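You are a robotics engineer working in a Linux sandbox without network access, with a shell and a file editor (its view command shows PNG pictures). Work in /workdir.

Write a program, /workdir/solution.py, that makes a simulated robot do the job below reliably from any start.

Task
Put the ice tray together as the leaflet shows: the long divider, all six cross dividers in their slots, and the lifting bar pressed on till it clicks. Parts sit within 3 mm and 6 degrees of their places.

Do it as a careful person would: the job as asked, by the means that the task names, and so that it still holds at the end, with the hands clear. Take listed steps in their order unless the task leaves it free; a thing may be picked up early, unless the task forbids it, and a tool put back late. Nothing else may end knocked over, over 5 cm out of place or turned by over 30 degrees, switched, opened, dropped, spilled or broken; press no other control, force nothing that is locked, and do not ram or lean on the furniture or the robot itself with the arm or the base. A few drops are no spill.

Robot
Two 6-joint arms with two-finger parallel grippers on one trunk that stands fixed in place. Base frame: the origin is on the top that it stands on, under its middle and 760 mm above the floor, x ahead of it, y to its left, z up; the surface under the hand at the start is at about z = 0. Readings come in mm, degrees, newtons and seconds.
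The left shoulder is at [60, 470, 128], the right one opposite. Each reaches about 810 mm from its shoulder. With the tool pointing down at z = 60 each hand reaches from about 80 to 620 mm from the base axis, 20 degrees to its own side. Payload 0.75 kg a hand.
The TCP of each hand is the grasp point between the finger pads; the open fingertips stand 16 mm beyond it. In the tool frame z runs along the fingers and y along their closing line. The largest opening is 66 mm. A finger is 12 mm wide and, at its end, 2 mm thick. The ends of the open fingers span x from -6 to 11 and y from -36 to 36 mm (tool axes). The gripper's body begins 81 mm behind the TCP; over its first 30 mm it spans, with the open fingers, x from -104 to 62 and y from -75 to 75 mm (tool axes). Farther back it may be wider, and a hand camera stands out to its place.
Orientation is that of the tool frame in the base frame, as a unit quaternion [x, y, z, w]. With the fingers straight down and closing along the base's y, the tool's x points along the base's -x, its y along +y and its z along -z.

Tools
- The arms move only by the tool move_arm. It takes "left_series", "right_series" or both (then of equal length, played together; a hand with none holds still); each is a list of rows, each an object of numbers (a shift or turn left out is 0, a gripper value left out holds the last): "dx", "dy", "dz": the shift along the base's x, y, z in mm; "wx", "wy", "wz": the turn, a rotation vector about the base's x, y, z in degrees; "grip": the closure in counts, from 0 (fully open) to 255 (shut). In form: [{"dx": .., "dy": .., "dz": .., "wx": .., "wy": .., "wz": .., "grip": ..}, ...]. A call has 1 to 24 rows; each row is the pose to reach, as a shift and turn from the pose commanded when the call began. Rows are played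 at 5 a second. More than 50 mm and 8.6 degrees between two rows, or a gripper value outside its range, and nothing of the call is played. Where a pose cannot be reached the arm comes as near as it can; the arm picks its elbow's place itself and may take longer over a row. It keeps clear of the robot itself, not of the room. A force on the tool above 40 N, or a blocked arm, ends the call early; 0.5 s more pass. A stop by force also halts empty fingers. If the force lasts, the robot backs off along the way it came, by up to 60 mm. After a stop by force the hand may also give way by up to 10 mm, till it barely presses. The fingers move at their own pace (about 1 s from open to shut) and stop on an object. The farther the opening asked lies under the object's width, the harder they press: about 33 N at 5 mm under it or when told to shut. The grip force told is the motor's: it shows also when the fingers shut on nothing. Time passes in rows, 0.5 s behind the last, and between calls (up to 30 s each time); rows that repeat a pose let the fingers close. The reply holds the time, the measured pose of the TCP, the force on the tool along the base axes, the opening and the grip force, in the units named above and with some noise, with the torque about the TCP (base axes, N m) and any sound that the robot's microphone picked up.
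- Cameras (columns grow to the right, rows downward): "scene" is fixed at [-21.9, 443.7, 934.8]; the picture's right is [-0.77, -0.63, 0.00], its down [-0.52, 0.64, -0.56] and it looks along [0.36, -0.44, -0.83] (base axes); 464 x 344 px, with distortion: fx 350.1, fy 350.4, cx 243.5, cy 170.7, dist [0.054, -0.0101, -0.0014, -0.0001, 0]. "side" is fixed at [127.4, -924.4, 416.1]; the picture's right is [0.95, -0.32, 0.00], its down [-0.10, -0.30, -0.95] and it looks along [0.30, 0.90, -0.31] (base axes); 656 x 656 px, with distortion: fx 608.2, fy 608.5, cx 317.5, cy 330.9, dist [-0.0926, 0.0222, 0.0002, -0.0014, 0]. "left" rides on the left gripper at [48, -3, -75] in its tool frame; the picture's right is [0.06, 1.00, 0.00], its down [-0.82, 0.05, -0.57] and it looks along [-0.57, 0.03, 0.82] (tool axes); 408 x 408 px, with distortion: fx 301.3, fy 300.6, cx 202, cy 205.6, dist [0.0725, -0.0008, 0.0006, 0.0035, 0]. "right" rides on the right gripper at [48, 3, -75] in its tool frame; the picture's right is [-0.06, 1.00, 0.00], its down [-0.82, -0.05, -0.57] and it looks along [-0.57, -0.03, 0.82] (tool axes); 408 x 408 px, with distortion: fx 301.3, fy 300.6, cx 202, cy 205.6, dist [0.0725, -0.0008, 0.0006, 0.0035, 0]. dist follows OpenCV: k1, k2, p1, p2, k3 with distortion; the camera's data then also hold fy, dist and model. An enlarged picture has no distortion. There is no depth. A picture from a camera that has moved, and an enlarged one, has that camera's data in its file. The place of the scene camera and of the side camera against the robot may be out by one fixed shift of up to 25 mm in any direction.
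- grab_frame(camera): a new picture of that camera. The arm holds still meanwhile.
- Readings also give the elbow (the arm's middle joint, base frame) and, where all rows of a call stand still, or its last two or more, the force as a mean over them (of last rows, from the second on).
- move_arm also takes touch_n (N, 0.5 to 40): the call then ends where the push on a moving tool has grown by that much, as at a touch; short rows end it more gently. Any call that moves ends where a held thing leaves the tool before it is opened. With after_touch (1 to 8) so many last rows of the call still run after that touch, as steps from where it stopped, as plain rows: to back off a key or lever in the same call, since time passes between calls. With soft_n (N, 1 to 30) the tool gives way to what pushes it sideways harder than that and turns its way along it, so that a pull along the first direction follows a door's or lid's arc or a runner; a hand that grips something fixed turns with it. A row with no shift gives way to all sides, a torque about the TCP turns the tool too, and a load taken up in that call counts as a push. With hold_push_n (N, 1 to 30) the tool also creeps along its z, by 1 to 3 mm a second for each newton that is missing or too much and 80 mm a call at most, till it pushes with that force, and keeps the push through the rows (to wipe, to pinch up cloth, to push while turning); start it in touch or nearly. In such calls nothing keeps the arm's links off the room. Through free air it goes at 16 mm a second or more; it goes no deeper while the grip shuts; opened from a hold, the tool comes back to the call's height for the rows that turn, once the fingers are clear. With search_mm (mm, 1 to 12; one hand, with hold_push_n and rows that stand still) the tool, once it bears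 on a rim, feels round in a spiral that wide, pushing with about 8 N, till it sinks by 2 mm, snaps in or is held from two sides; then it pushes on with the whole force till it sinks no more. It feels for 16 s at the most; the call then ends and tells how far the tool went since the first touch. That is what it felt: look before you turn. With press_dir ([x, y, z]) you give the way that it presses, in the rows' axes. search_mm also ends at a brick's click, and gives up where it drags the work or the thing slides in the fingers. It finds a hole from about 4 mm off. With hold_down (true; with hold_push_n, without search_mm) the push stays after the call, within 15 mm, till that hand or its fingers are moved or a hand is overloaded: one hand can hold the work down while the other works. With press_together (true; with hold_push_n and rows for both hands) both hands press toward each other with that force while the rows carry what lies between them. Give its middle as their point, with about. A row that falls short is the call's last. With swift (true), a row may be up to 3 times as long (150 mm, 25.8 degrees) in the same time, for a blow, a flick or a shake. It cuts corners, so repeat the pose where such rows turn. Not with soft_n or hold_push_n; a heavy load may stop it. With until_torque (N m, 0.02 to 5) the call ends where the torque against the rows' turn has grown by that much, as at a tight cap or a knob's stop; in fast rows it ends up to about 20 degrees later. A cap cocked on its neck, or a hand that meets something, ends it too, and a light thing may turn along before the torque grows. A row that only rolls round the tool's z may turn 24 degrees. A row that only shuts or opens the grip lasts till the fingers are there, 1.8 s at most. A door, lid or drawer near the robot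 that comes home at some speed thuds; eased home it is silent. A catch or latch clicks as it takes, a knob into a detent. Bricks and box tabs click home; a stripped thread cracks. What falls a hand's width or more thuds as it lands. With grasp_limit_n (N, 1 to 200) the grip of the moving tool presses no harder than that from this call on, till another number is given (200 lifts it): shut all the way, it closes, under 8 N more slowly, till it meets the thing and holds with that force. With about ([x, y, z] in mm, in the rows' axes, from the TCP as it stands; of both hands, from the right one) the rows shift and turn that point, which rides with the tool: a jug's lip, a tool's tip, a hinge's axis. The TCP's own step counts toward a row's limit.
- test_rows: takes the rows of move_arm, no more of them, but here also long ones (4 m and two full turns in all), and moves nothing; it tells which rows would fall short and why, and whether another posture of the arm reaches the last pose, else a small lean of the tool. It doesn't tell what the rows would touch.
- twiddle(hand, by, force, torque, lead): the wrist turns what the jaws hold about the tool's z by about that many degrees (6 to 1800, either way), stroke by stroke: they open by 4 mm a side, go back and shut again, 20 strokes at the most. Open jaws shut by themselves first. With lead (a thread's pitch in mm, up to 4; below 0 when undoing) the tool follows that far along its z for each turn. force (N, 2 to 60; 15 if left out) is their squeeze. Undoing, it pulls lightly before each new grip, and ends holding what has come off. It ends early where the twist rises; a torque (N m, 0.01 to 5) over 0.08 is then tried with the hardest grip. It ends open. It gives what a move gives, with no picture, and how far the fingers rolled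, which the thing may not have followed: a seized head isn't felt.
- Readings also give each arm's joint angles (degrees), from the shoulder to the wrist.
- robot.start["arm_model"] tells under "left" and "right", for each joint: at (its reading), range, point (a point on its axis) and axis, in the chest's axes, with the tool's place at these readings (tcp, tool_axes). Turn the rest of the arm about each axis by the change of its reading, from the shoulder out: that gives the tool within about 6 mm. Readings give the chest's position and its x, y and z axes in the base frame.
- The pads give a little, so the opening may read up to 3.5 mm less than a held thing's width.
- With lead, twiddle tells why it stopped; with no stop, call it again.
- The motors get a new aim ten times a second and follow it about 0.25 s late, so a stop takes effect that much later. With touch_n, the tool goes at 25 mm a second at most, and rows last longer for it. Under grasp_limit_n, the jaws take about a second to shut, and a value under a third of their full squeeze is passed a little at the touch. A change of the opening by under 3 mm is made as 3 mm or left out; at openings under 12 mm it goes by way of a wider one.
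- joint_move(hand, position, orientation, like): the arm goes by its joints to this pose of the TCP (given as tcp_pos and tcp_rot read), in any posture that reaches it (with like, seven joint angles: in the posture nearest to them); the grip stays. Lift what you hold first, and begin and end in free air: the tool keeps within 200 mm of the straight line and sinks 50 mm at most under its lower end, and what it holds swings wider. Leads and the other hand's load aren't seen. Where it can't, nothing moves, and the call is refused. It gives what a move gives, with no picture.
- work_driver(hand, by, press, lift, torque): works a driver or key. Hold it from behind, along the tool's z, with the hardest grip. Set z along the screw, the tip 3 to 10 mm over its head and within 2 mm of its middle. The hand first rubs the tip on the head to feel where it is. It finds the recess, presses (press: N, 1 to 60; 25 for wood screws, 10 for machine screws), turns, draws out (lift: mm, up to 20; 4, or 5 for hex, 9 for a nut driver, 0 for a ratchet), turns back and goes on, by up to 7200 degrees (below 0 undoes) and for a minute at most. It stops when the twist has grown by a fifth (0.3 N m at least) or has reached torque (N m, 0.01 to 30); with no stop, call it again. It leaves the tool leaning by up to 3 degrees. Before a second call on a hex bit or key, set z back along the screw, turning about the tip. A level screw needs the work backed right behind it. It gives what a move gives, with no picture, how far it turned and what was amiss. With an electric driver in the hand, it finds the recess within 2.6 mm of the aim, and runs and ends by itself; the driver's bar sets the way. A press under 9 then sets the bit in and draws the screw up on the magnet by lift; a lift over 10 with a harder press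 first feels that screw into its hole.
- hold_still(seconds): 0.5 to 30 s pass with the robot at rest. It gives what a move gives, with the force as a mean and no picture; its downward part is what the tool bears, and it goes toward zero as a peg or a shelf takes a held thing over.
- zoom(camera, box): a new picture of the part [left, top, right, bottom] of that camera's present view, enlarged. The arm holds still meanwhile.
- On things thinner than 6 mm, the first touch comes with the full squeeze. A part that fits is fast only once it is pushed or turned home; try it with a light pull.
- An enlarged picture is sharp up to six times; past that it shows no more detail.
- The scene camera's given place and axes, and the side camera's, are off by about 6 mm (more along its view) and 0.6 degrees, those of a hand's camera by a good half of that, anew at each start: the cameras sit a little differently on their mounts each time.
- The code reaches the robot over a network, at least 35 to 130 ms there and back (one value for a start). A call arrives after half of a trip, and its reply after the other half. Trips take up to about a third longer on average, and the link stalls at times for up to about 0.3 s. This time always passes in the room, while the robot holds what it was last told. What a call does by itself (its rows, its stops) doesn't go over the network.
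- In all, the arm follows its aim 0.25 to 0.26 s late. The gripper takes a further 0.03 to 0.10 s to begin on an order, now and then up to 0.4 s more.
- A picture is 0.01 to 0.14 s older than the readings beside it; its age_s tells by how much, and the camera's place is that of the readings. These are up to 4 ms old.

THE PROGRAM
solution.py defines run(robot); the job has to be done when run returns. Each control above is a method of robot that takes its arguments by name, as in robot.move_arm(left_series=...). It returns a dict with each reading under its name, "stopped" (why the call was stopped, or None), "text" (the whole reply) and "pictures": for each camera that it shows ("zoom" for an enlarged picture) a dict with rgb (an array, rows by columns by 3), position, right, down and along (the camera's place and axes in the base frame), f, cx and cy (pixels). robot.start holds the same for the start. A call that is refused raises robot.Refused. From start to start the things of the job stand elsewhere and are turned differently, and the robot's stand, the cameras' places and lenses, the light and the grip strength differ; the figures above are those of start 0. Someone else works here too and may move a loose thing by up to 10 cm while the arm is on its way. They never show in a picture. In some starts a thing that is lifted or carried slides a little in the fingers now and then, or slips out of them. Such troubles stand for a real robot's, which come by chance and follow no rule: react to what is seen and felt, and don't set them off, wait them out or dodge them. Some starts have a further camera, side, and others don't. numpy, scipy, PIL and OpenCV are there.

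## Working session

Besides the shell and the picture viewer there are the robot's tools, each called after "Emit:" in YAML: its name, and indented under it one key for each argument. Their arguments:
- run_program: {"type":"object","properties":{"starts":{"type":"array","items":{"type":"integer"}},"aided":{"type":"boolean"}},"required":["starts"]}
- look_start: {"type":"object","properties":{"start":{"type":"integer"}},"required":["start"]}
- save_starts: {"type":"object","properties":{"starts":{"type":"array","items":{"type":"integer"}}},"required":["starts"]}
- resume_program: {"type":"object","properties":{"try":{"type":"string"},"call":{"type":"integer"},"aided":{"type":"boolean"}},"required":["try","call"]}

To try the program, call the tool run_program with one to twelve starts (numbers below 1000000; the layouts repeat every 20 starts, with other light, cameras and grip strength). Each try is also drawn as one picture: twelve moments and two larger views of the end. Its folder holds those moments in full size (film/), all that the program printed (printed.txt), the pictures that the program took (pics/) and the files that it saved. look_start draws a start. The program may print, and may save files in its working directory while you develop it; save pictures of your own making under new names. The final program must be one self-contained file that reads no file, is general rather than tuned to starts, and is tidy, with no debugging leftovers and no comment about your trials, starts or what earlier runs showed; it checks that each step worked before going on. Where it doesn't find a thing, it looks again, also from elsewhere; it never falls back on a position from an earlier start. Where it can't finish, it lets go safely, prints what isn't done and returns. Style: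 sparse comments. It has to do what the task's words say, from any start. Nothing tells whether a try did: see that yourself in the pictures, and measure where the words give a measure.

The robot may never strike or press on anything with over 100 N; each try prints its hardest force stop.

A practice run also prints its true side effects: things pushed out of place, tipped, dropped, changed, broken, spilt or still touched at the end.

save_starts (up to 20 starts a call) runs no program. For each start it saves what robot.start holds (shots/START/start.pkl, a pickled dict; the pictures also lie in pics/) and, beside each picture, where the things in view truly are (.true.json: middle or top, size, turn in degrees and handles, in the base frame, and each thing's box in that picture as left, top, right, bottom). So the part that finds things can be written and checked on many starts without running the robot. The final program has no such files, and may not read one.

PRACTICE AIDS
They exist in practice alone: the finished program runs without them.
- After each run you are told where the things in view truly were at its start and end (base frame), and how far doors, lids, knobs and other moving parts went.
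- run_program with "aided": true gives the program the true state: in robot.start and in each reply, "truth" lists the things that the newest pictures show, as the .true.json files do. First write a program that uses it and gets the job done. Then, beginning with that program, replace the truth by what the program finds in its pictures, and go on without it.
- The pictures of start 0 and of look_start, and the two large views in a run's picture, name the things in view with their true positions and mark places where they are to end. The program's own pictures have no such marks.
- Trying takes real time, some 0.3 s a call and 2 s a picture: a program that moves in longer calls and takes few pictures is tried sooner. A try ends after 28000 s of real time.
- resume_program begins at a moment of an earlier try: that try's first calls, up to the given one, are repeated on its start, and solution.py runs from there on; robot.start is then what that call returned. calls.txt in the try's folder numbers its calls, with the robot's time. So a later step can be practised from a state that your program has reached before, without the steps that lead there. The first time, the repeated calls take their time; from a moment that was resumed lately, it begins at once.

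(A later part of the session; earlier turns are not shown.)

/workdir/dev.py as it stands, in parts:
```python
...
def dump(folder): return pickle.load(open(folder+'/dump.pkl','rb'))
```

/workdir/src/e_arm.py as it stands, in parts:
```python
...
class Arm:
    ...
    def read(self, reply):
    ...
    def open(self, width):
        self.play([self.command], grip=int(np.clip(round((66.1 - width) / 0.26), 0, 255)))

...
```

```bash
cd /workdir && cat src/g_job.py src/z_debug.py
```

```text
# ---------------------------------------------------------------- the job

class Job(Scene):
    def __init__(self, robot):
        super().__init__(robot)
        self.troubles = Trouble, robot.Refused, np.linalg.LinAlgError
        self.tray_home, self.open_steps = None, list(self.parts)

    def stretch(self, poses):
        """For tray poses (x, y, yaw), how far from a shoulder its farthest slot lies."""
        axis = SLOTS[-1] * np.c_[np.cos(poses[:, 2] * RAD), np.sin(poses[:, 2] * RAD)]
        return np.max([norm(poses[:, :2] + k * axis - arm.tool.points[0, :2], axis=1)
                       for arm in self.arms for k in (1, -1)], axis=0)

    def room(self, start, goal):
        """Whether the tray can slide from start to goal without meeting anything."""
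        ring = np.array(rectangle(-123, 123, -51, 51))
        rim = np.c_[np.linspace(ring, np.roll(ring, 1, 0), 12).reshape(-1, 2), np.zeros(48)]
        things = [t for t in self.obstacles(self.tray) if t.parent is None]
        gaps = []
        for p in np.linspace(start, goal, 9):
            points = apply(flat(*p), rim)
            gaps.append(min((np.abs(apply(inv(t.world()), points))[:, :2] - t.size[:2] / 2).max(1).min() for t in things))
        return min(gaps) > min(8, gaps[0] - 1) and gaps[-1] > 14

    def tray_now(self):
        return np.array([*self.tray.T[:2, 3], heading(self.tray.T[:3, 0])])

    def move_tray(self, wish, stretch=np.inf):
        """Slides the tray as near to wish as the room and this limit on the stretch allow."""
        now = self.tray_now()
        moves = np.mgrid[-200:201:10, -200:201:10, -90:91:6].reshape(3, -1).T
        goals = wish + moves[np.argsort(norm(moves * [1, 1, 1.3], axis=1))]
        for goal in goals[(self.stretch(goals) < stretch) & (goals[:, 0] > 235)]:
            if self.room(now, goal):
                return self.slide_tray(flat(*goal))
        raise Trouble("there is no room to move the tray")

    def tray_in_reach(self):
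        return self.stretch(self.tray_now()[None])[0] < 562

    def bring_tray(self):
        """Sees to it that both hands reach all slots with the fingers upright."""
        if not self.tray_in_reach():
            self.tray_home = self.tray_now() if self.tray_home is None else self.tray_home
            self.move_tray(self.tray_now(), 548)

    def return_tray(self):
        if self.tray_home is not None and not self.open_steps:
            self.check_tray(self.left)
            way = self.tray_home - self.tray_now()
            way[2] = wrap(way[2], 180)
            if norm(way * [1, 1, 1.7]) > 25:
                self.move_tray(self.tray_now() + way)

    def approach_tray(self, arm, T):
        """Brings an empty hand to this pose in the tray's frame and looks with both cameras."""
        arm.settle(self.tray.world() @ T)
        if not any([self.see(view, self.tray) for view in (self.other(arm).look(self.tray_outline()), arm.look())]):
            raise Trouble("the tray is not where it was")

    def slide_tray(self, goal):
        """Takes the tray by its wall and slides it over the table."""
        start, options = self.tray.world(), []
        for arm, side, turn in itertools.product(self.arms, *[(np.eye(4), TURNED)] * 2):
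            G = side @ flat(0, 49.5, 0) @ turn @ pose((PAD, 0, 39), DOWN)
            ends = [arm.tool.reach(raised(T @ G, 60)) for T in (start, goal)]
            if all(q is not None for q in ends) and abs(ends[0][5] - ends[1][5]) < 150 and not self.held(arm):
                options.append((max(abs(q[5]) / 10 - q[2] for q in ends), arm, G))
        if not options:
            raise Trouble("the tray is out of reach")
        _, arm, G = min(options, key=lambda o: o[0])
        watcher = self.other(arm)
        self.watch_from(watcher)
        arm.open(24)
        arm.go(raised(start @ G, 100))
        arm.feel()
        for height in (55, 26):
            self.approach_tray(arm, raised(G, height))
        arm.settle(raised(self.tray.world() @ G, 20))
        arm.go(self.tray.world() @ G, 60)
        arm.shut(3)
        held = inv(arm.tool.T) @ self.tray.world()
        arm.go(goal @ G, 70, free=False)
        behind = (goal @ G - arm.tool.T)[:3, 3] * [1, 1, 0]
        log("behind", behind, arm.force)
        arm.go(pose(behind.clip(-20, 20)) @ goal @ G, 70, free=False)
        T = arm.tool.T @ held
        self.tray.T = flat(T[0, 3], T[1, 3], heading(T[:3, 0]))
        self.belief.reset(self.tray, [4, 4, 0.3, 0.05, 0.05, 3])
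        arm.open(24)
        arm.go(raised(arm.tool.T, 100), 100, free=False)
        self.see(arm.look(), self.tray)
        self.check_tray(watcher)

    def meeting(self, giver, part, grasp):
        """Where a part held by its edges can be passed on: its pose and the other hand's grasp."""
        sign = 1 if giver is self.right else -1
        taken = min(part.face_grasps(), key=lambda g: g.T[0, 0] * grasp.T[0, 3])
        up, across = unit(np.array([0, sign, 1])), unit(np.array([0, sign, -1])) * grasp.T[1, 2]
        for x, y in itertools.product((280, 240, 320), (0, -50, -100)):
            T = pose((x, y * sign, 160), np.array([np.cross(across, up), across, up]).T)
            if all(arm.tool.reach(back(T @ g.T, d)) is not None
                   for arm, g in ((giver, grasp), (self.other(giver), taken)) for d in (0, 110)):
                return T, taken
        return None

    def choose(self, part):
        """The hand and the grasp that take the part with most room to spare."""
        options = []
        for grasp in part.face_grasps() + part.edge_grasps() + list(map(part.inverted, part.face_grasps())):
            tool = self.reach_for(part, grasp)
            lean = np.degrees(np.arccos(-tool[2, 2].clip(-1, 1)))
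            room = self.leeway(part, hull(tool, grasp.width, grasp.opening)) if lean < 50 else -np.inf
            detour = 10 if grasp.upside_down else 4 * bool(grasp.rank) + grasp.rank
            for arm in self.arms if room > -3 else ():
                ends = [arm.tool.reach(back(tool, d)) for d in (0, 90)]
                if all(q is not None for q in ends) and (not grasp.rank or self.meeting(arm, part, grasp)):
                    # a tightly folded arm is stiff, a stretched one soft and unsure
                    posture = max(ends[0][2] - 125, 0) / 3 + max(90 - ends[0][2], 0) / 30 + abs(ends[0][5]) / 200
                    repeats = sum(a is arm and np.allclose(g.T, grasp.T) for a, g in part.tried)
                    options.append((detour - 4 * min(room, 2.5) + lean / 20 + posture + 0.8 * repeats, arm, grasp))
        if not options:
            raise Trouble(f"the {part.name} is out of reach")
        log("grasp", *[(round(float(o[0]), 1), o[1].side, o[2].rank, bool(o[2].upside_down), o[2].T[:3, 3]) for o in sorted(options, key=lambda o: o[0])[:3]])
        return min(options, key=lambda o: o[0])[1:]

    def reach_for(self, part, grasp):
        """The tool's pose for this grasp; a part that leans in a slot would jam, so it is taken upright."""
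        T = part.world() @ grasp.T @ pose(Z * TIP)
        if part.world()[2, 2] > np.cos(10 * RAD):
            T[:3, :3] = rot(Z * heading(part.world()[:3, 0])) @ grasp.T[:3, :3]
        return back(T, TIP)

    def see_part(self, arm, part):
        """Updates a part that is about to be taken from the hand's own picture."""
        view, belief = arm.look(), self.belief
        seen = part.parent in self.fixtures and self.see(view, part.parent)
        if part.parent is None:
            self.see_nearest(view, part.middle())
        if not belief.measure(view, part, slack=np.array([4, 3, 3, 5, 4, 2])) and not seen:
            raise Trouble(f"the {part.name} is not where it was")

    def take(self, arm, part, grasp):
        """Closes in on the part along the fingers and grips it."""
        wide = min(66, grasp.width + 33)  # wide-open fingers leave the camera a better view
        roomy = self.leeway(part, hull(back(self.reach_for(part, grasp), grasp.depth + 6), wide)) > 6
        arm.open(wide if roomy else grasp.opening)
        arm.go(back(self.reach_for(part, grasp), 90))
        arm.feel()
        self.see_part(arm, part)
        for distance in (grasp.depth + 14, grasp.depth + 6):
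            arm.settle(back(self.reach_for(part, grasp), distance))
            self.see_part(arm, part)
        arm.open(grasp.opening)
        arm.settle(back(self.reach_for(part, grasp), grasp.depth + 3))
        arm.go(self.reach_for(part, grasp), 60)
        log("at grasp", untwist(inv(part.world() @ grasp.T) @ arm.tool.T))
        arm.shut(grasp.width)
        offset = untwist(grasp.T @ inv(arm.tool.T) @ part.world())
        part.parent, part.T, part.grasp = arm.tool, inv(grasp.T) @ twist(offset * grasp.free), grasp
        self.belief.reset(part, 0.35 + grasp.free * [1.2, 1.2, 1.2, 0, 0.7, 0.7] + np.r_[0, 0, 0, 3, 0, 0] * bool(grasp.rank))

    def see_held(self, part, *views):
        """Updates a part in a hand, where it may have slid."""
        self.belief.doubt(part, 0.12 + part.grasp.free * [1.5, 1.5, 2.5, 0, 1.5, 1.5])
        seen, slack = False, 1 + part.grasp.free * [6, 6, 8, 0, 10, 10]
        for view in views:
            seen |= self.belief.measure(view, part, slack=None if seen else slack)
        return seen

    def holder(self, part):
        return next((arm for arm in self.arms if part.parent is arm.tool), None)

    def pick(self, part):
        if part.parent in self.fixtures:
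            self.belief.reset(part, [1.5, 0.4, 0.2, 3, 0.1, 0.3])
        arm, grasp = self.choose(part)
        part.tried.append((arm, grasp))
        self.watch_from(self.other(arm))
        self.take(arm, part, grasp)

    def lift(self, part):
        arm = self.holder(part)
        start, stands = arm.tool.T, [t for t in (self.rack, self.board) if t.covers(part.middle())]
        arm.go(raised(start, 25), 50, free=False)
        arm.go(raised(arm.tool.T, 65), free=False)
        view = arm.look()
        self.see_held(part, view)
        log("in hand", untwist(part.grasp.T @ part.T))
        for stand in stands:
            if not self.see(view, stand) and self.hangs(stand, view, arm.tool.T @ inv(start)):
                arm.go(start, 50, free=False)
                self.let_go_of(part)
                raise Trouble(f"the {stand.name} came up with the {part.name}")

    def hangs(self, stand, view, motion):
        """Whether the picture shows the rack or the board moved along with the hand."""
        rest, stand.T = stand.T, motion @ stand.T
        quality = self.belief.match([view], stand, [stand], slack=np.array([3, 3, 6, 5, 8, 3]))[0]
        stand.T = rest
        return quality > 0.55

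    def let_go_of(self, part):
        arm = self.holder(part)
        part.attach(None)
        part.lost = True
        arm.open(part.grasp.opening + 6)
        arm.retreat(back(arm.tool.T, 110))

    def hand_over(self, part):
        """Passes a part that is held by its edges to the other hand, which takes it by its faces."""
        giver, grasp = self.holder(part), part.grasp
        T, taken = self.meeting(giver, part, grasp)
        self.watch_from(self.other(giver))
        giver.go(T @ inv(part.T), 120)
        self.see_held(part, giver.look())
        log("in hand", untwist(part.grasp.T @ part.T))
        self.take(self.other(giver), part, taken)
        giver.open(grasp.opening)
        giver.go(back(giver.tool.T, 90), 80, free=False)
        self.watch_from(giver)
        self.see_held(part, self.holder(part).look())
        log("in hand", untwist(part.grasp.T @ part.T))

    def aim(self, part, height):
        """The tool's pose that holds the part this high over its place."""
        return raised(self.tray.world() @ part.place, height) @ inv(part.T)

    def error(self, part):
        """How far the part is from its place, which it may take either way round."""
        return min((untwist(inv(self.tray.world() @ part.place @ turn) @ part.world()) for turn in (np.eye(4), TURNED)),
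                   key=lambda error: norm(error[3:]))

    def in_place(self, part, height=0.0):
        error = self.error(part)
        return norm(error[:2]) < 2.8 and abs(error[2]) < 2.5 + height and norm(error[3:]) < 4

    def watch(self, part):
        """Both cameras look at the tray and the part in the hand; gives how far it is from its place."""
        arm = self.holder(part)
        views = self.other(arm).look(np.vstack([self.tray_outline(), part.outline()])), arm.look()
        if not any([self.see(view, self.tray) for view in views]):
            raise Trouble("the tray is not where it was")
        if not self.see_held(part, *views):
            raise Trouble(f"the {part.name} is not to be seen in the hand")
        log("error", self.error(part), untwist(part.grasp.T @ part.T))
        return self.error(part)

    def check_way_up(self, part):
        view, T = self.other(self.holder(part)).look(part.outline()), part.T
        quality = self.belief.match([view], part, [part])[0]
        part.T = T @ part.flip
        if quality < 0.75 and self.belief.match([view], part, [part], slack=2 * part.grasp.free)[0] > quality + 0.12:
            part.grasp = part.inverted(part.grasp)
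        else:
            part.T = T

    def well_held(self, part):
        """Whether the part is the right way up and the fingers will have room at its place."""
        grasp = part.grasp
        return not grasp.upside_down and self.leeway(part, hull(self.aim(part, -3), grasp.width, grasp.opening)) > 0

    def insert(self, part):
        """Carries the part over its slot and threads it in."""
        arm, entry, options = self.holder(part), part.entry, []
        for part.place in (part.place, part.place @ TURNED):
            q = arm.tool.reach(self.aim(part, 40))
            options += [] if q is None else [(abs(q[5] - arm.tool.q[5]) + abs(q[5]), part.place)]
        if not options:
            raise Trouble(f"the place of the {part.name} is out of reach")
        part.place = min(options, key=lambda o: o[0])[1]
        self.watch_from(self.other(arm))
        arm.go(self.aim(part, entry + 55))
        arm.feel()
        arm.settle(self.aim(part, entry + 22))
        self.watch(part)
        self.check_way_up(part)
        for _ in range(3):
            if not self.well_held(part):
                raise Trouble(f"the {part.name} sits badly in the hand")
            arm.settle(self.aim(part, entry + 6), 0.8)
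            error = self.watch(part)
            if norm(error[:2]) < 1.2 and norm(error[3:]) < 1:
                break
        for top, low in ((entry + 1, entry - 8), (9, 0)) if part is self.bar else ((entry + 1, entry - 14),):
            arm.wiggle(self.aim(part, top), self.aim(part, low), 1.5, (top - low) // 4 + 1)
            error = self.watch(part)
            if error[2] > low + 6.5 or norm(error[3:]) > 3:
                raise Trouble(f"the {part.name} caught on its way in")

    def push_home(self, part):
        arm = self.holder(part)
        if (part.world()[:3, 0] @ (self.tray.world() @ part.place)[:3, 0]) < 0:
< truncated lines 295-320 >
...TIP), DOWN)
            q = arm.tool.reach(raised(self.tray.world() @ G, 50))
            options += [] if q is None else [(abs(q[5]), arm, G)]
        if not options:
            raise Trouble("the lifting bar is out of reach")
        _, arm, G = min(options, key=lambda o: o[0])
        self.watch_from(self.other(arm))
        arm.open(36)
        arm.go(raised(self.tray.world() @ G, 50))
        arm.feel()
        for height in (25, 10):
            self.approach_tray(arm, raised(G, height))
        arm.settle(raised(self.tray.world() @ G, 7), 0.8)
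        arm.go(raised(self.tray.world() @ G, -1), 40, free=False)
        self.press(arm)
        arm.go(raised(arm.tool.T, 80), 80, free=False)
        if not self.clicked():
            raise Trouble("the lifting bar did not click")

    def release(self, part):
        arm = self.holder(part)
        arm.open(part.grasp.opening)
        part.parent, part.T = self.tray, part.place
        arm.go(raised(arm.tool.T, 30), 60, free=False)
        arm.go(raised(arm.tool.T, 60))
        if self.amiss([part], self.other(arm).look(self.tray_outline()), arm.look()):
            raise Trouble(f"the {part.name} is not in its place")

    def amiss(self, parts, *views):
        """Those of the parts in the tray that the pictures do not show in their places."""
        unseen = list(parts)
        for part in parts:
            self.belief.reset(part, [0.5, 0.5, 2, 1, 1, 0.3])
        for view in views:
            self.see(view, self.tray)
            for part in parts:
                if self.belief.measure(view, part) and part in unseen:
                    unseen.remove(part)
        log("seated", *[(part not in unseen, self.error(part)) for part in parts])
        return [part for part in parts if part in unseen or not self.in_place(part)]

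    def set_down(self, part):
        """Puts the part in the hand on a free spot of the table; one that is upside down is laid over."""
        arm, options = self.holder(part), []
        posture = pose(R=rot(X * 28 * part.grasp.upside_down) @ DOWN @ part.grasp.T[:3, :3].T)
        line = np.outer(np.linspace(-0.5, 0.5, 21), X * part.size[0]) + 5 * Z
        for x, y, yaw in itertools.product(range(160, 421, 20), range(-400, 301, 20), range(0, 360, 90)):
            points = apply(flat(x, y, yaw), line)
            room = min(clearance(points, self.obstacles(part)), 450 - points[:, 0].max(), points[:, 0].min() - 110)
            if room > 22:
                options.append((norm(points[10] - part.middle()) - 15 * min(room, part.size[2] + 15), flat(x, y, yaw)))
        for _, spot in sorted(options, key=lambda o: o[0]):
            tool = spot @ posture @ inv(part.T)
            tool = raised(tool, 1 - apply(tool @ inv(arm.tool.T), part.outline())[:, 2].min())
            if (all(arm.tool.reach(raised(tool, z)) is not None for z in (0, 90)) and self.apart(arm, tool)
                    and self.leeway(part, hull(tool, part.grasp.opening + 6)) > -3):
                arm.go(raised(tool, 90))
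                arm.go(tool, 60, free=False)
                return self.let_go_of(part)
        raise Trouble(f"there is no room to put the {part.name} down")

    def withdraw(self):
        """After trouble: empty hands open, and both hands draw back."""
        for arm in sorted(self.arms, key=lambda a: bool(self.held(a))):
            part = self.held(arm)
            if part and arm.gap < max(1.0, part.grasp.width - 4):
                part.attach(None)
                part.lost, part = True, None
            if not part and arm.gap < 65:
                arm.open(arm.gap + 16)
            low = arm.tool.T[2, 3] < 125
            if low or not (part or self.apart(arm, arm.tool.T)):
                arm.retreat(raised(arm.tool.T, 140 - arm.tool.T[2, 3]) if part else back(arm.tool.T, 90))
            arm.resume()
            if not part:
                self.watch_from(arm)

    def recover(self, part, regrip):
        """Takes stock again of the tray and of the part."""
        arm = self.holder(part)
        self.check_tray(self.other(arm) if arm else self.left)
        if arm and (regrip or not self.tray_in_reach() or not (part.grasp.rank or self.well_held(part))):
            self.set_down(part)
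        self.bring_tray()
        if not self.holder(part):
            part.lost, stand = True, self.rack if part in self.crosses else self.board
            try:
                self.find(stand, stand.middle())
            except Trouble as trouble:
                print(f"Going on: {trouble}.")

    def fit(self, part):
        """One go at putting the part into its place, from wherever it is now."""
        if part.lost:
            self.locate(part)
            if self.in_place(part) and (part is not self.bar or self.clicked()):
                part.attach(self.tray)
                return
        in_slot = not self.holder(part) and self.in_place(part, 8)
        if not self.holder(part):
            self.pick(part)
            if not in_slot:
                self.lift(part)
        if part.grasp.upside_down:
            raise Trouble(f"the {part.name} is upside down")
        if part.grasp.rank:
            self.hand_over(part)
        if not in_slot:
            for arm in self.arms:
                arm.heard = ""
            self.insert(part)
        self.push_home(part)
        if part is self.bar:
            self.press(self.holder(part))
        self.release(part)
        if part is self.bar and not self.clicked():
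            self.press_on_top()

    def persist(self, step, part=None, tries=4):
        for attempt in range(tries):
            try:
                if attempt:
                    self.withdraw()
                if attempt and part:
                    self.recover(part, attempt % 3 == 0)
                return step()
            except self.troubles as trouble:
                log("TROUBLE", trouble)
                if attempt == tries - 1:
                    raise
                print(f"Trying again: {trouble}.")

    def install(self, part):
        self.persist(lambda: self.fit(part), part, 10)
        self.open_steps.remove(part)

    def plan(self):
        """Gives each part its place; the cross dividers go in from one end."""
        self.long.place, self.bar.place = flat(0, 0, 0, FLOOR), flat(0, 0, 0, 32)
        crosses = sorted(self.crosses, key=lambda c: norm(c.middle() - self.tray.middle()))
        near = np.sign(self.tray.T[0, 0]) * np.sign(wrap(heading(self.tray.T[:3, 0]), 180)) * np.sign(self.rack.T[1, 3])
        for cross, x in zip(crosses, near * SLOTS):
            cross.place = flat(x, 0, 90, FLOOR)
        self.open_steps = [self.long] + crosses + [self.bar]

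    def review(self):
        """Looks the fitted parts over from both sides; any that is out of place is to be done again."""
        for arm in self.arms:
            self.watch_from(arm)
        fitted = self.load(self.tray)[1:]
        for part in self.amiss(fitted, *[arm.look(self.tray_outline()) for arm in self.arms])[::-1]:
            part.lost = True
            self.open_steps.insert(0, part)

    def prepare(self):
        self.survey()
        self.check_tray(self.left)
        self.bring_tray()
        self.plan()

    def assemble(self):
        self.persist(self.prepare)
        while len(self.open_steps) > 1:
            self.install(self.open_steps[0])
        self.bar.lost = True
        for _ in range(2):
            self.persist(self.review)
            for part in list(self.open_steps):
                self.install(part)

    def let_go(self):
        self.withdraw()
        for part in filter(self.holder, self.parts):
            self.set_down(part)
        for arm in self.arms:
            self.watch_from(arm)


def run(robot):
    job = Job(robot)
    for aim, step in (("assemble the tray", job.assemble),
                      ("put the tray back", lambda: job.persist(job.return_tray)),
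                      ("clear the hands", lambda: job.persist(job.let_go))):
        try:
            step()
        except job.troubles as trouble:
            print(f"Could not {aim}: {trouble}.")
    if job.open_steps:
        print("Not done: " + ", ".join(part.name for part in job.open_steps) + ".")
    else:
        print("The ice tray is assembled.")


# ---------------------------------------------------------------- DEBUG
import time, pickle, traceback
np.set_printoptions(precision=1, suppress=True, linewidth=200)
_log = open("log.txt", "w")
_state = {"n": 0, "call": 0, "clock": 0, "truth": {}, "job": None}


def log(*a):
    print(f"[{_state['call']:3d} {_state['clock']:5.1f}]", *a, file=_log, flush=True)


def draw(view, bodies, scene):
    im = (255 * (view.rgb[..., ::-1] / 255.) ** 0.7).astype(np.uint8)
    k = 2
    im = cv2.resize(im, None, fx=k, fy=k, interpolation=cv2.INTER_CUBIC)
    for b in bodies:
        s = Sight(view, b, scene, 700)
        if len(s.P) < 1:
            continue
        uv, _ = s.pixels()
        for p, o in zip(uv, s.borne_out() > 0.5):
            cv2.circle(im, tuple(((p + .5) * k - .5).round().astype(int)), 1, (0, 255, 0) if o else (255, 0, 255), -1)
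    return im


_match = Belief.match
_dump = []
_vinit = View.__init__


def vinit(self, *a):
    _vinit(self, *a)
    self.call = _state["zoom"] = _state.get("zoom", -1) + 1


View.__init__ = vinit
for _n in ("tray", "long", "cross", "bar", "rack", "board", "finger", "palm"):
    def _wrap(f, n):
        def g(*a):
            shape = f(*a)
            shape.kind = (n, a)
            return shape
        return g
    globals()[_n + "_shape"] = _wrap(globals()[_n + "_shape"], _n)


def match(self, views, node, bodies, *a, **o):
    t = time.process_time()
    view = views[0]
    q, T, fit = _match(self, views, node, bodies, *a, **o)
    _state["n"] += 1
    scene = self.scene + [b for b in bodies if b not in self.scene]
    _dump.append(dict(n=_state["n"], call=view.call, camera=view.camera.world(), views=[(v.call, v.camera.world()) for v in views], node=node.world(), name=node.name, o=o, q=q,
                      found=node.world() @ inv(node.T) @ T, spread=self.spread(node, view.camera),
                      scene=[(b.shape.kind, b.world(), b.rides_on(node), b in bodies) for b in scene]))
    sig = np.sqrt(np.diag(self.spread(node, view.camera)))
    job = _state["job"]
    cam = "L" if view.camera is job.left.camera else "R" if view.camera is job.right.camera else "F"
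    log(f"m{_state['n']:03d} {cam} {node.name or 'jaws':8.8s} {'W' if 'slack' in o else ''}q={q:.2f} d={untwist(inv(node.T) @ T)} s={sig} t={time.process_time() - t:.1f}")
    if PICS:
        old, node.T = node.T, T
        im = np.hstack([draw(v, bodies, self.scene + [b for b in bodies if b not in self.scene]) for v in views])
        node.T = old
        cv2.putText(im, f"m{_state['n']:03d} {cam} {node.name} {q:.2f}", (5, 25), 0, 0.8, (0, 255, 255), 2)
        cv2.imwrite(f"m{_state['n']:03d}.jpg", im, [cv2.IMWRITE_JPEG_QUALITY, 88])
    return q, T, fit


Belief.match = match


class Spy:
    def __init__(self, robot):
        self._r, self.start, self.Refused = robot, robot.start, robot.Refused

    def __getattr__(self, name):
        f = getattr(self._r, name)

        def call(**k):
            drop = _state.pop("drop", None) if name == "move_arm" else None
            if drop is not None:
                (key, rows), = k.items()
                rows = rows[:max(1, int(round(drop * len(rows))))]
                rows = rows[:16] + [dict(rows[:16][-1], grip=g) for g in (255, 255, 190, 190, 190, 255, 255, 255)]
                if _state["wide"]:
                    rows = [dict(r, grip=140) if r.get("grip") == 190 else r for r in rows]
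                r = dict(f(**{key: rows}), stopped="injected drop")
                log("INJECT drop at", np.array(r[key[:-7] + "_tcp_pos"]))
            else:
                r = f(**k)
            _state["call"] += 1
            _state["clock"] = r.get("clock", _state["clock"])
            for side in ("left", "right"):
                if name != "zoom" and norm(r[side + "_contact_force"]) > 17:
                    log("FORCE", side, np.array(r[side + "_contact_force"]), np.array(r[side + "_tcp_pos"]))
            if r.get("stopped"):
                log("STOPPED", name, r["stopped"])
            for line in r.get("text", "").split("\n"):
                if any(w in line.lower() for w in ("sound", "click", "thud", "heard")):
                    log("SOUND", line[:200])
            return r
        return call


_init = Job.__init__


def init(self, robot):
    _state["job"] = self
    _init(self, robot)


Job.__init__ = init


def traced(cls, name):
    f = getattr(cls, name)

    def g(self, *a, **k):
        log(">", name, *[getattr(x, "name", None) or getattr(x, "side", "") for x in a])
        return f(self, *a, **k)
    setattr(cls, name, g)


for _n in TRACE:
    if hasattr(Job, _n):
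        traced(Job, _n)
_insert, _pick = Job.insert, Job.pick


def insert(self, part):
    if _state["plan"].get(part.name, [None])[0] == "drop":
        self.watch_from(self.other(self.holder(part)))
        _state["drop"], _state["wide"] = _state["plan"].pop(part.name)[1], part is self.bar
    if _state["plan"].get(part.name, [None])[0] == "tray":
        shove(self.tray, _state["plan"].pop(part.name)[1])
    return _insert(self, part)


def shove(thing, move):
    log("INJECT shove", thing.name, move)
    thing.T = pose((move[0], move[1], 0)) @ thing.T @ flat(0, 0, move[2])


def pick(self, part):
    if _state["plan"].get(part.name, [None])[0] == "source":
        shove(part.parent or part, _state["plan"].pop(part.name)[1])
    return _pick(self, part)


Job.insert, Job.pick = insert, pick
if INJECT == "top":
    _press = Job.press
    Job.press = lambda self, arm: None if self.held(arm) else _press(self, arm)
_run = run


def run(robot):
    rng = np.random.default_rng(int(np.asarray(robot.start["pictures"]["scene"]["rgb"]).sum()))
    names = ["long divider", f"cross divider {rng.integers(1, 4)}", f"cross divider {rng.integers(4, 7)}", "lifting bar"]
    _state["plan"] = {}
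    if INJECT == "drop":
        _state["plan"] = {n: ("drop", rng.uniform(0.1, 1)) for n in names}
    if INJECT == "shove":
        for n in names:
            a, r = rng.uniform(0, 6.28), rng.uniform(15, 100)
            _state["plan"][n] = (rng.choice(["tray", "source"]), np.array([r * np.cos(a), r * np.sin(a), rng.uniform(-15, 15)]))
    log("plan", _state["plan"])
    try:
        _run(Spy(robot))
    except Exception:
        log(traceback.format_exc())
        print(traceback.format_exc()[-600:])
    job = _state["job"]
    for n in (job.tray, job.rack, job.board):
        log(n.name, n.world()[:3, 3], round(heading(n.world()[:3, 0]), 1))
    for a in (job.left, job.right):
        log(a.side, "offsets", a.tool.offsets)
    log("cpu", time.process_time())
    pickle.dump(_dump, open("dump.pkl", "wb"))
```

```bash
cd /workdir && sed -n 288,326p src/g_job.py; cat dev.py; cat t6.py; cat t7.py; ls runs | tail -20; ls runs/025_start54 | head -20
```

```text
            error = self.watch(part)
            if error[2] > low + 6.5 or norm(error[3:]) > 3:
                raise Trouble(f"the {part.name} caught on its way in")

    def push_home(self, part):
        arm = self.holder(part)
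        if (part.world()[:3, 0] @ (self.tray.world() @ part.place)[:3, 0]) < 0:
            part.place = part.place @ TURNED
        for depth in (2, 6):
            arm.go(self.aim(part, -depth), 40, free=False)
            self.watch(part)
            if self.in_place(part):
                return
        raise Trouble(f"the {part.name} did not go home")

    def clicked(self):
        return any("snap" in arm.heard for arm in self.arms)

    def press(self, arm):
        """Leans on the bar, harder step by step, till it clicks."""
        rest, start = arm.command, arm.tool.T[2, 3]
        for depth in range(10, 70, 5):
            if self.clicked() or arm.force[2] > 34 or start - arm.tool.T[2, 3] > 12:
                break
            arm.play([arm.tool.solve(raised(arm.tool.forward(rest), -depth), rest)] * 2)
            log("press", depth, arm.force, round(start - arm.tool.T[2, 3], 1), arm.heard)
        arm.play(np.linspace(arm.command, rest, 4)[1:])

    def press_on_top(self):
        """Presses the bar with both fingertips on its handle, where a grip would slide."""
        options = []
        for arm, yaw in itertools.product(self.arms, (90, -90)):
            G = self.bar.place @ flat(0, 0, yaw) @ pose((PAD, 0, self.bar.size[2] + TIP), DOWN)
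            q = arm.tool.reach(raised(self.tray.world() @ G, 50))
            options += [] if q is None else [(abs(q[5]), arm, G)]
        if not options:
            raise Trouble("the lifting bar is out of reach")
        _, arm, G = min(options, key=lambda o: o[0])
        self.watch_from(self.other(arm))
import json,glob,time,pickle
def log(*a): pass
for _f in sorted(glob.glob('/workdir/src/[a-y]_*.py')): exec(compile(open(_f).read(),_f,'exec'))
np.set_printoptions(precision=1,suppress=True,linewidth=200)
class Fake:
    def __init__(s,n): s.start=pickle.load(open(f'/workdir/shots/{n}/start.pkl','rb'))
def things(n):
    out={}
    for f in glob.glob(f'/workdir/shots/{n}/pics/*.true.json'):
        for t in json.load(open(f))['things']:
            out.setdefault(t['name'],{})[tuple(t['centre'])]=t
    return {k:list(v.values()) for k,v in out.items()}
def loadpic(f):
    p=json.load(open(f[:-4]+'.json')); p['rgb']=cv2.imread(f)[...,::-1].copy(); return p
def draw(view,bodies,scene=(),k=2,gamma=0.7):
    im=(255*(view.rgb[...,::-1]/255.)**gamma).astype(np.uint8)
    im=cv2.resize(im,None,fx=k,fy=k,interpolation=cv2.INTER_CUBIC)
    for b in bodies:
        s=Sight(view,b,scene,900)
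        if len(s.P)<1: continue
        for p,o in zip(s.pixels()[0],s.borne_out()>.5): cv2.circle(im,tuple(((p+.5)*k-.5).round().astype(int)),1,(0,255,0) if o else (255,0,255),-1)
    return im
def grid(ims,n,f='/tmp/m.png'):
    h=max(i.shape[0] for i in ims); w=max(i.shape[1] for i in ims)
    W=np.zeros((h*((len(ims)+n-1)//n),w*n,3),np.uint8)
    for i,im in enumerate(ims): W[(i//n)*h:(i//n)*h+im.shape[0],(i%n)*w:(i%n)*w+im.shape[1]]=im
    cv2.imwrite(f,W)
_shapes={}
def shape_of(kind):
    if kind not in _shapes: _shapes[kind]=globals()[kind[0]+'_shape'](*kind[1])
    return _shapes[kind]
def replay(folder,d):
    """-> belief, view, node, bodies"""
    view=View(loadpic(sorted(glob.glob(folder+'/pics/*_zoom.png'),key=lambda f:int(f.split('/')[-1].split('_')[0]))[d['call']]),Node(d['camera']))
    node=Node(d['node'],name=d['name']); b=Belief(); bodies=[]
    for kind,T,rides,own in d['scene']:
        n=Node(inv(d['node'])@T,node,shape_of(kind)) if rides else Node(T,None,shape_of(kind))
        b.scene.append(n)
        if own: bodies.append(n)
    k=b.block(node); b.covariance[k,k]=d['spread']
    return b,view,node,bodies
def zoomview(folder,call,T):
    return View(loadpic(sorted(glob.glob(folder+'/pics/*_zoom.png'),key=lambda f:int(f.split('/')[-1].split('_')[0]))[call]),Node(T))
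def dump(folder): return pickle.load(open(folder+'/dump.pkl','rb'))
import sys
exec(open('dev.py').read())
folder='runs/'+sys.argv[1]; D={d['n']:d for d in dump(folder)}
ims=[]
for n in map(int,sys.argv[3:]):
    d=D[n]; b,view,node,bodies=replay(folder,d)
    node.T=d['found']
    im=draw(view,bodies,b.scene+[x for x in bodies if x not in b.scene],k=1.25)
    cv2.putText(im,f"m{n} {d['name']} {d['q']:.2f}",(5,20),0,0.6,(0,255,255),2); ims.append(im)
grid(ims,int(sys.argv[2]))
import sys
exec(open('dev.py').read())
folder='runs/'+sys.argv[1]; D={d['n']:d for d in dump(folder)}
ims=[]
for n in map(int,sys.argv[2:]):
    d=D[n]; b,view,node,bodies=replay(folder,d)
    node.T=d['found']
    for call,T in d['views']:
        v=zoomview(folder,call,T); im=draw(v,bodies,b.scene+[x for x in bodies if x not in b.scene],k=2)
        c=(v.project(apply(node.T,[[0,0,18]]))[0][0]*2).astype(int); c=np.clip(c,255,816-255)
        im=im[c[1]-255:c[1]+255,c[0]-255:c[0]+255].copy()
        cv2.putText(im,f"m{n} {d['name']} {d['q']:.2f}",(5,20),0,0.6,(0,255,255),2); ims.append(im)
grid(ims,3)
022_start44
022_start45
022_start46
022_start47
022_start48
022_start49
022_start58
023_start44
023_start45
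023_start46
023_start47
024_start44
024_start51
024_start54
024_start55
024_start57
025_start44
025_start51
025_start54
025_start57
calls.txt
dump.pkl
film
film.png
log.txt
pics
printed.txt
solution.py
```

```bash
cd /workdir && grep -v '^\[.*\] m[0-9]' runs/025_start54/log.txt | cut -c1-220 | head -90
```

```text
[  0   0.0] plan {'long divider': ('drop', 0.86023235018049), 'cross divider 3': ('drop', 0.6892855544711628), 'cross divider 6': ('drop', 0.37969674685125643), 'lifting bar': ('drop', 0.5753236633713523)}
[  0   0.0] > survey
[  4   1.9] > find board 
[  7   6.3] > find rack 
[ 10  10.3] > find tray 
[ 13  15.4] > locate lifting bar
[ 21  33.1] inspect [0.79, 0.69, 0.38, 0.34, 0.43, 0.38, 0.59, 0.73, 0.38] (array([ 270. , -361.2,    9.3]), array([-0.2, -0.1, 10. ]))
[ 23  40.9] > slide_tray 
[ 39  65.8] gap 2.6 3 33.0
[ 40  68.5] behind [-1.8  1.2  0. ] [ 4.5 -3.9  1.9]
[ 46  76.9] > pick long divider
[ 46  76.9] grasp (-9.7, 'right', 0, False, array([-3.2,  0. , 33. ])) (-9.4, 'right', 0, False, array([ 3.2,  0. , 33. ]))
[ 63  99.9] at grasp [ 0.4 -0.2  0.5  0.   0.   0. ]
[ 65 101.9] gap 1.9 3.0 32.6
[ 68 104.7] in hand [-1.1  0.1 -0.2  0.2  0.6 -0.1]
[ 68 104.7] > insert long divider
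[ 68 104.7] INJECT drop at [254.8 -11.7 125.5]
[ 69 110.3] STOPPED move_arm injected drop
[ 69 110.3] TROUBLE the right arm was stopped (injected drop)
[ 69 110.3] > withdraw
[ 74 121.2] > recover long divider 
[ 75 121.2] > find board 
[ 78 126.7] > locate long divider
[ 85 139.0] inspect [-0.06, 0.15, 0.13] (array([257.3,  12.7,  14.4]), array([-1.3, -0.5,  9.9]))
[ 89 151.0] inspect [0.22, 0.26, 0.36, 0.33, 0.31, 0.4, 0.4, 0.39, 0.4] (array([269. ,  90.7, -18.5]), array([-1.3, -7.4,  6.6]))
[ 93 168.5] inspect [0.67, 0.29, 0.27, 0.31, 0.36, 0.51, 0.55, 0.57, 0.51] (array([263.9,  64.9,   0.4]), array([0.4, 1.6, 9.9]))
[100 190.2] inspect [0.45, 0.23, 0.32, 0.33, 0.26, 0.62, -0.13, 0.18, 0.59] (array([264.4,  75.6,  22.1]), array([ 1.3,  4. , -9.1]))
[104 206.7] inspect [0.17, 0.01, -0.12, 0.32, 0.02, 0.35, 0.49, 0.46, 0.52] (array([253.6, -30.3,  36.9]), array([ 0.9,  9.6, -2.7]))
[111 230.9] inspect [0.07, -0.13, 0.25, -0.04, -0.02] (array([340.3,  -8.7,   2.3]), array([-1.7, -9.4,  2.9]))
[119 255.8] inspect [0.31, 0.0, 0.4, 0.63, 0.09, 0.37, 0.61, 0.3, 0.37] (array([ 251.9, -297.1,    3.8]), array([9.9, 0. , 1.1]))
[125 277.5] inspect [-0.14, 0.04, -0.15, -0.11, -0.16] (array([ 251.3, -262.7,    5.6]), array([9.7, 0. , 2.3]))
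[128 286.9] inspect [0.53, 0.23, 0.44, 0.4, 0.25, 0.61, 0.6, 0.58, 0.56] (array([256.9, -32.3,  36. ]), array([-2. , -3.8, -9. ]))
[133 296.6] inspect [-0.23, 0.14, 0.12, 0.11, 0.03] (array([ 132.9, -402.3,    4.6]), array([ 9.8, -0. ,  1.9]))
[138 312.9] inspect [0.37, -0.09, 0.45, 0.65, 0.09, 0.11, 0.18, 0.19, 0.11] (array([ 251.8, -297.1,    4.2]), array([10. ,  0. ,  0.9]))
[144 334.1] STOPPED move_arm stopped in row 21 (left hand): the arm was blocked (hand on something outside); the commanded pose is now the measured one
[144 334.1] TROUBLE the left arm was stopped (stopped in row 21 (left hand): the arm was blocked (hand on something outside); the commanded pose is now the measured one)
[144 334.1] > withdraw
[147 343.4] > recover long divider 
[148 343.4] > find board 
[151 348.8] > locate long divider
[157 364.3] FORCE left [  2.4 -16.2  14.9] [371.8 566.2 196.6]
[158 365.1] FORCE left [  4.2 -16.7  14.8] [370.  567.  196.1]
[159 365.1] inspect [-0.14, -0.13, -0.11, -0.16, -0.09] (array([467.7, 522.3,  -5.9]), array([-0. ,  9.8,  1.8]))
[163 382.5] FORCE left [  0.8 -16.3  15. ] [343.2 566.8 194.9]
[164 383.3] FORCE left [  1.8 -17.8  14.3] [341.5 568.1 194.8]
[165 383.3] inspect [-0.19, 0.17, -0.17, -0.2, 0.2] (array([438. , 520.4,  12.5]), array([-0.1,  9.8, -1.9]))
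[173 403.2] inspect [-0.12, -0.14, -0.19, -0.18, -0.22] (array([483.5, 518.5, -33.1]), array([-0.3, -2.8,  9.6]))
[174 411.9] FORCE left [  5.8 -17.9  13.8] [310.1 547.6 185.3]
[176 413.9] STOPPED move_arm stopped in row 6 (left hand): the arm was blocked (hand on something outside); the commanded pose is now the measured one
[176 413.9] TROUBLE the left arm was stopped (stopped in row 6 (left hand): the arm was blocked (hand on something outside); the commanded pose is now the measured one)
[176 413.9] > withdraw
[179 423.4] > recover long divider 
[180 423.4] > find board 
[183 428.8] > locate long divider
[187 437.6] FORCE left [-3.3  4.  21.1] [213. 572. 190.]
[191 444.6] inspect [-0.01, -0.2, 0.15, -0.2, 0.15] (array([284.2, 516.6,  38. ]), array([-6.7, -7.4,  0.4]))
[196 461.3] inspect [-0.07, -0.16, -0.12, -0.18, 0.19] (array([204.5, 824.3,  24.3]), array([-8.2, -4.7, -3.2]))
[204 483.7] inspect [-0.28, 0.11, 0.09, 0.1, 0.13] (array([478.7, 639. ,  17.5]), array([-0.5,  9.6, -2.7]))
[210 504.4] inspect [-0.12, -0.13, -0.17, -0.15, -0.16] (array([324. , 733.6, -13.2]), array([-3.8, -1.2,  9.2]))
[213 516.8] inspect [-0.03, -0.19, -0.11, -0.2, 0.46, 0.38, 0.7, 0.55, 0.44] (array([167.7, 535. ,  16.5]), array([-10. ,  -0.1,  -0.7]))
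[215 523.0] inspect [-0.17, 0.07, -0.26, 0.09, -0.12] (array([149.6, 444.5,  17.1]), array([ 9.2,  2.4, -3.1]))
[223 545.6] inspect [0.17, 0.35, 0.43, 0.37, 0.39, 0.49, 0.49, 0.49, 0.52] (array([215.7,   4.2,  12.6]), array([-1.4, -7.3,  6.7]))
[228 571.6] inspect [0.11, -0.01, 0.38, 0.11, 0.11, 0.06, 0.18, 0.39, 0.04] (array([269.9, -16.1,  12.6]), array([-3.5, -9. ,  2.8]))
[235 594.5] inspect [-0.29, -0.25, 0.06, -0.23, -0.31] (array([ 311.9, -215.3,    8.4]), array([0. , 9.8, 1.8]))
[239 612.0] inspect [-0.26, 0.07, -0.1, -0.21, -0.28] (array([ 333.7, -178.2,    2.6]), array([-0.1, -8.9,  4.5]))
[247 637.9] inspect [0.21, 0.22, 0.18, 0.29, 0.17] (array([ 251.6, -298.4,    3.5]), array([ 9.8, -0. ,  2.1]))
[251 653.2] inspect [-0.28, -0.3, -0.21, -0.12, -0.17] (array([ 342.2, -144.7,   17. ]), array([ 4.6, -8.4, -2.9]))
[251 653.2] > pick long divider
[251 653.2] grasp (5.5, 'left', 3, False, array([102.2, -14.5,  17. ])) (5.7, 'left', 4, False, array([118.2, -14.5,  21. ])) (6.1, 'left', 2, False, array([ 71.2, -14.5,  17. ]))
[257 675.5] TROUBLE the long divider is not where it was
[257 675.5] > withdraw
[259 685.2] > recover long divider 
[260 685.2] > find board 
[263 691.1] > locate long divider
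[271 709.8] inspect [-0.24, -0.23, -0.23, -0.2, -0.25] (array([154.1, 453.7,  19.1]), array([ 4.2, -7.3, -5.4]))
[275 731.4] inspect [-0.27, -0.22, -0.23, -0.19, -0.24] (array([141.8, 437.6,  24.1]), array([ 2.8, -7.3, -6.2]))
[276 743.6] TROUBLE the left arm fell short
[276 743.6] > withdraw
[279 751.7] > recover long divider 
[280 751.7] > find board 
[283 757.8] > locate long divider
[286 763.0] inspect [0.0, -0.14, -0.07, -0.01, -0.1] (array([150.8, 431. , -19.6]), array([-1.3, -4.5,  8.8]))
[288 768.6] inspect [-0.02, -0.19, -0.13, -0.12, -0.14] (array([144.1, 391.2, -15.2]), array([-1.5, -1.9,  9.7]))
[292 781.6] inspect [0.12, 0.02, 0.02, 0.01, -0.07] (array([152.8, 475.4, -25.2]), array([-0.2,  3.7,  9.3]))
[292 781.6] inspect [0.12, -0.18, -0.02, -0.15, -0.14] (array([136. , 442.8, -23.2]), array([1.2, 4.7, 8.7]))
[297 793.1] inspect [-0.19, -0.16, 0.24, -0.19, -0.08] (array([168.5, 488.7,   8.5]), array([-9.7, -0.1,  2.5]))
[299 798.1] inspect [-0.15, -0.1, -0.16, 0.09, -0.09] (array([149.5, 445.2,  16.5]), array([ 9.3,  2.5, -2.8]))
[306 818.4] inspect [0.47, 0.02, 0.4, 0.33, 0.11, 0.65, 0.65, 0.65, 0.61] (array([215.3, -24.3,  18.2]), array([ -0.2,  -0.3, -10. ]))
[310 835.7] inspect [0.14, -0.03, -0.04, -0.11, 0.02] (array([264. , -33.3, -13.3]), array([-4. ,  0.5,  9.1]))
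[317 852.9] inspect [-0.31, 0.1, 0.03, -0.2, -0.3] (array([ 328.4, -180.4,    7.7]), array([ 0.3, -9.1,  4.2]))
```

```bash
cd /workdir && sed -n 66,100p runs/025_start54/calls.txt | cut -c1-150; python3 - <<'E'
exec(open('dev.py').read())
D=dump('runs/025_start54')
for d in D[:140]:
    if d['name']=='long divider' and len(d['views'])==3: print(d['n'],[v[0] for v in d['views']],round(d['q'],2),d['found'][:3,3],d['found'][:3,2].round(2))
E
```

```text
66 103.3 s move_arm
67 104.7 s move_arm
68 104.8 s zoom
69 110.3 s move_arm
70 111.3 s move_arm
71 114.1 s move_arm
72 114.9 s joint_move
73 119.8 s move_arm
74 121.2 s move_arm
75 121.3 s zoom
76 126.0 s move_arm
77 126.7 s move_arm
78 126.8 s zoom
79 130.6 s move_arm
80 131.4 s move_arm
81 131.5 s zoom
82 134.0 s move_arm
83 134.1 s zoom
84 139.0 s move_arm
85 139.1 s zoom
86 146.4 s move_arm
87 146.5 s zoom
88 151.0 s move_arm
89 151.1 s zoom
90 163.8 s move_arm
91 163.9 s zoom
92 168.5 s move_arm
93 168.6 s zoom
94 181.1 s move_arm
95 181.9 s move_arm
96 182.0 s zoom
97 185.1 s move_arm
98 185.2 s zoom
99 190.2 s move_arm
100 190.2 s zoom
40 [21, 22, 23] 0.19 [255.9  16.1   0.5] [-0.1 -0.2  1. ]
41 [21, 22, 23] 0.15 [257.3  12.7  14.4] [-0.1 -0.1  1. ]
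42 [21, 22, 23] 0.13 [257.3  16.8  30.4] [0.  0.1 1. ]
45 [21, 24, 25] 0.57 [301.2  61.9 -16.2] [ 0.  -0.1  1. ]
46 [21, 24, 25] 0.61 [292.9  58.    9.3] [ 0.2  0.7 -0.7]
47 [21, 24, 25] 0.71 [298.3  82.2 -16.5] [-0.1 -0.7  0.7]
48 [21, 24, 25] 0.68 [294.8  53.5  21.2] [ 0.1  0.7 -0.7]
49 [21, 24, 25] 0.31 [296.9  75.2   8.4] [-0.2 -1.   0. ]
50 [21, 24, 25] 0.75 [294.1  59.3   6.1] [ 0.1  0.7 -0.7]
51 [21, 24, 25] 0.75 [262.   64.8   6.9] [ 0.1  0.7 -0.7]
52 [21, 24, 25] 0.74 [294.2  59.4   5.6] [ 0.1  0.6 -0.8]
53 [21, 24, 25] 0.75 [269.   90.7 -18.5] [-0.1 -0.7  0.7]
56 [21, 26, 27] 0.67 [263.9  64.9   0.4] [0.  0.2 1. ]
57 [21, 26, 27] 0.45 [261.   50.7   1.6] [0.1 0.7 0.7]
58 [21, 26, 27] 0.62 [267.2  90.1 -18.8] [-0.1 -0.7  0.7]
59 [21, 26, 27] 0.66 [264.3  65.8   5.5] [ 0.1  0.7 -0.7]
60 [21, 26, 27] 0.36 [266.1  79.7  13.1] [-0.2 -1.  -0. ]
61 [21, 26, 27] 0.86 [265.3  70.   34.4] [-0.  -0.1 -1. ]
62 [21, 26, 27] 0.55 [235.6  72.2   1.4] [0.  0.1 1. ]
63 [21, 26, 27] 0.57 [298.3  61.   -0.5] [0.  0.1 1. ]
64 [21, 26, 27] 0.86 [265.3  70.   34.4] [-0.  -0.1 -1. ]
68 [28, 29, 30] 0.8 [268.6  89.9  -8.4] [-0.1 -0.4  0.9]
69 [28, 29, 30] 0.31 [257.9  44.6  20. ] [ 0.1  0.9 -0.4]
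70 [28, 29, 30] 0.67 [271.1  91.8 -16.2] [-0.2 -0.8  0.6]
71 [28, 29, 30] 0.68 [272.7  65.9   1.3] [ 0.1  0.7 -0.7]
72 [28, 29, 30] 0.26 [276.4  78.6  12.4] [-0.2 -1.   0.1]
73 [28, 29, 30] 0.97 [264.4  75.6  22.1] [ 0.1  0.4 -0.9]
74 [28, 29, 30] 0.22 [229.4  81.4  19.6] [ 0.1  0.4 -0.9]
75 [28, 29, 30] 0.53 [285.1  74.   15.3] [ 0.   0.4 -0.9]
76 [28, 29, 30] 0.94 [266.2  90.3 -12. ] [-0.1 -0.4  0.9]
79 [28, 31, 32] 0.52 [276.6 -21.3  -3.2] [-0.  -0.3  1. ]
80 [28, 31, 32] 0.29 [256.4 -23.1   2.1] [0.2 0.9 0.4]
81 [28, 31, 32] 0.23 [298.8  -0.7  -0.7] [-0.2 -0.9  0.4]
82 [28, 31, 32] 0.41 [289.9 -33.9  27.3] [ 0.1  0.9 -0.3]
83 [28, 31, 32] 0.37 [291.6  -2.1   7.3] [-0.1 -0.9 -0.5]
84 [28, 31, 32] 0.41 [283.4  -0.4  19.5] [-0.1 -1.   0.3]
85 [28, 31, 32] 0.49 [250.6   3.8  27.4] [-0.1 -1.   0.3]
86 [28, 31, 32] 0.46 [275.3  -0.4  23.7] [-0.1 -1.   0.3]
87 [28, 31, 32] 0.52 [253.6 -30.3  36.9] [ 0.1  1.  -0.3]
91 [33, 34, 35] 0.42 [323.7 -30.9 -11.7] [ 0.1 -0.2  1. ]
92 [33, 34, 35] 0.22 [332.7 -46.5  -5. ] [0.1 0.8 0.6]
93 [33, 34, 35] 0.25 [340.3  -8.7   2.3] [-0.2 -0.9  0.3]
94 [33, 34, 35] 0.31 [307.5 -32.7  17.1] [ 0.   0.9 -0.4]
95 [33, 34, 35] 0.33 [328.6 -13.5  23.5] [-0.2 -0.7 -0.7]
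99 [36, 37, 38] 0.66 [ 264.2 -297.6  -28.1] [-0.3  0.   0.9]
100 [36, 37, 38] 0.28 [ 251.5 -295.7    6. ] [0.8 0.  0.6]
101 [36, 37, 38] 0.65 [ 285.2 -297.9   -1.9] [-1.   0.   0.2]
102 [36, 37, 38] 0.88 [ 251.9 -297.1    3.8] [1.  0.  0.1]
103 [36, 37, 38] 0.33 [ 284.8 -277.3   17.6] [-0.9  0.  -0.4]
104 [36, 37, 38] 0.63 [ 288.9 -298.6    8.2] [-1.   0.  -0.1]
105 [36, 37, 38] 0.86 [ 251.9 -297.1    3.7] [ 1.  -0.   0.1]
106 [36, 37, 38] 0.56 [ 252.6 -327.5    1.7] [1.  0.  0.3]
107 [36, 37, 38] 0.63 [ 288.9 -298.6    8.2] [-1.   0.  -0.1]
110 [36, 39, 40] 0.21 [ 259.4 -264.5  -21.3] [-0.2  0.2  1. ]
111 [36, 39, 40] 0.19 [ 251.3 -262.7    5.6] [1.  0.  0.2]
112 [36, 39, 40] 0.2 [ 282.8 -265.    -5.5] [-0.9  0.   0.4]
113 [36, 39, 40] 0.24 [ 251.8 -265.4    7.2] [ 0.9 -0.  -0.5]
114 [36, 39, 40] 0.19 [ 282.6 -263.3   19.8] [-0.9 -0.  -0.4]
134 [42, 44, 45] 0.72 [ 263.5 -299.   -26.5] [-0.3 -0.   0.9]
135 [42, 44, 45] 0.18 [ 252.8 -304.3    5.2] [ 0.4 -0.   0.9]
136 [42, 44, 45] 0.7 [ 286.7 -297.     2.2] [-1. -0.  0.]
137 [42, 44, 45] 0.89 [ 251.8 -297.1    4.2] [1.  0.  0.1]
138 [42, 44, 45] 0.33 [ 284.3 -295.8   14.5] [-0.9  0.  -0.3]
139 [42, 44, 45] 0.46 [ 287.  -296.3    5.1] [-1.  -0.  -0.2]
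140 [42, 44, 45] 0.38 [ 251.8 -263.9    4.3] [ 1.  -0.   0.2]
```

```bash
cd /workdir && python3 t7.py 025_start54 73 64 && ls runs/025_start54/pics | head -40 | tr '\n' ' '
```

```text
000_left.json 000_left.png 000_right.json 000_right.png 000_scene.json 000_scene.png 000_side.json 000_side.png 002_zoom.json 002_zoom.png 004_zoom.json 004_zoom.png 008_zoom.json 008_zoom.png 011_zoom.json 011_zoom.png 015_zoom.json 015_zoom.png 019_zoom.json 019_zoom.png 022_zoom.json 022_zoom.png 026_zoom.json 026_zoom.png 029_zoom.json 029_zoom.png 040_zoom.json 040_zoom.png 041_zoom.json 041_zoom.png 043_zoom.json 043_zoom.png 044_zoom.json 044_zoom.png 055_zoom.json 055_zoom.png 058_zoom.json 058_zoom.png 067_zoom.json 067_zoom.png 
```

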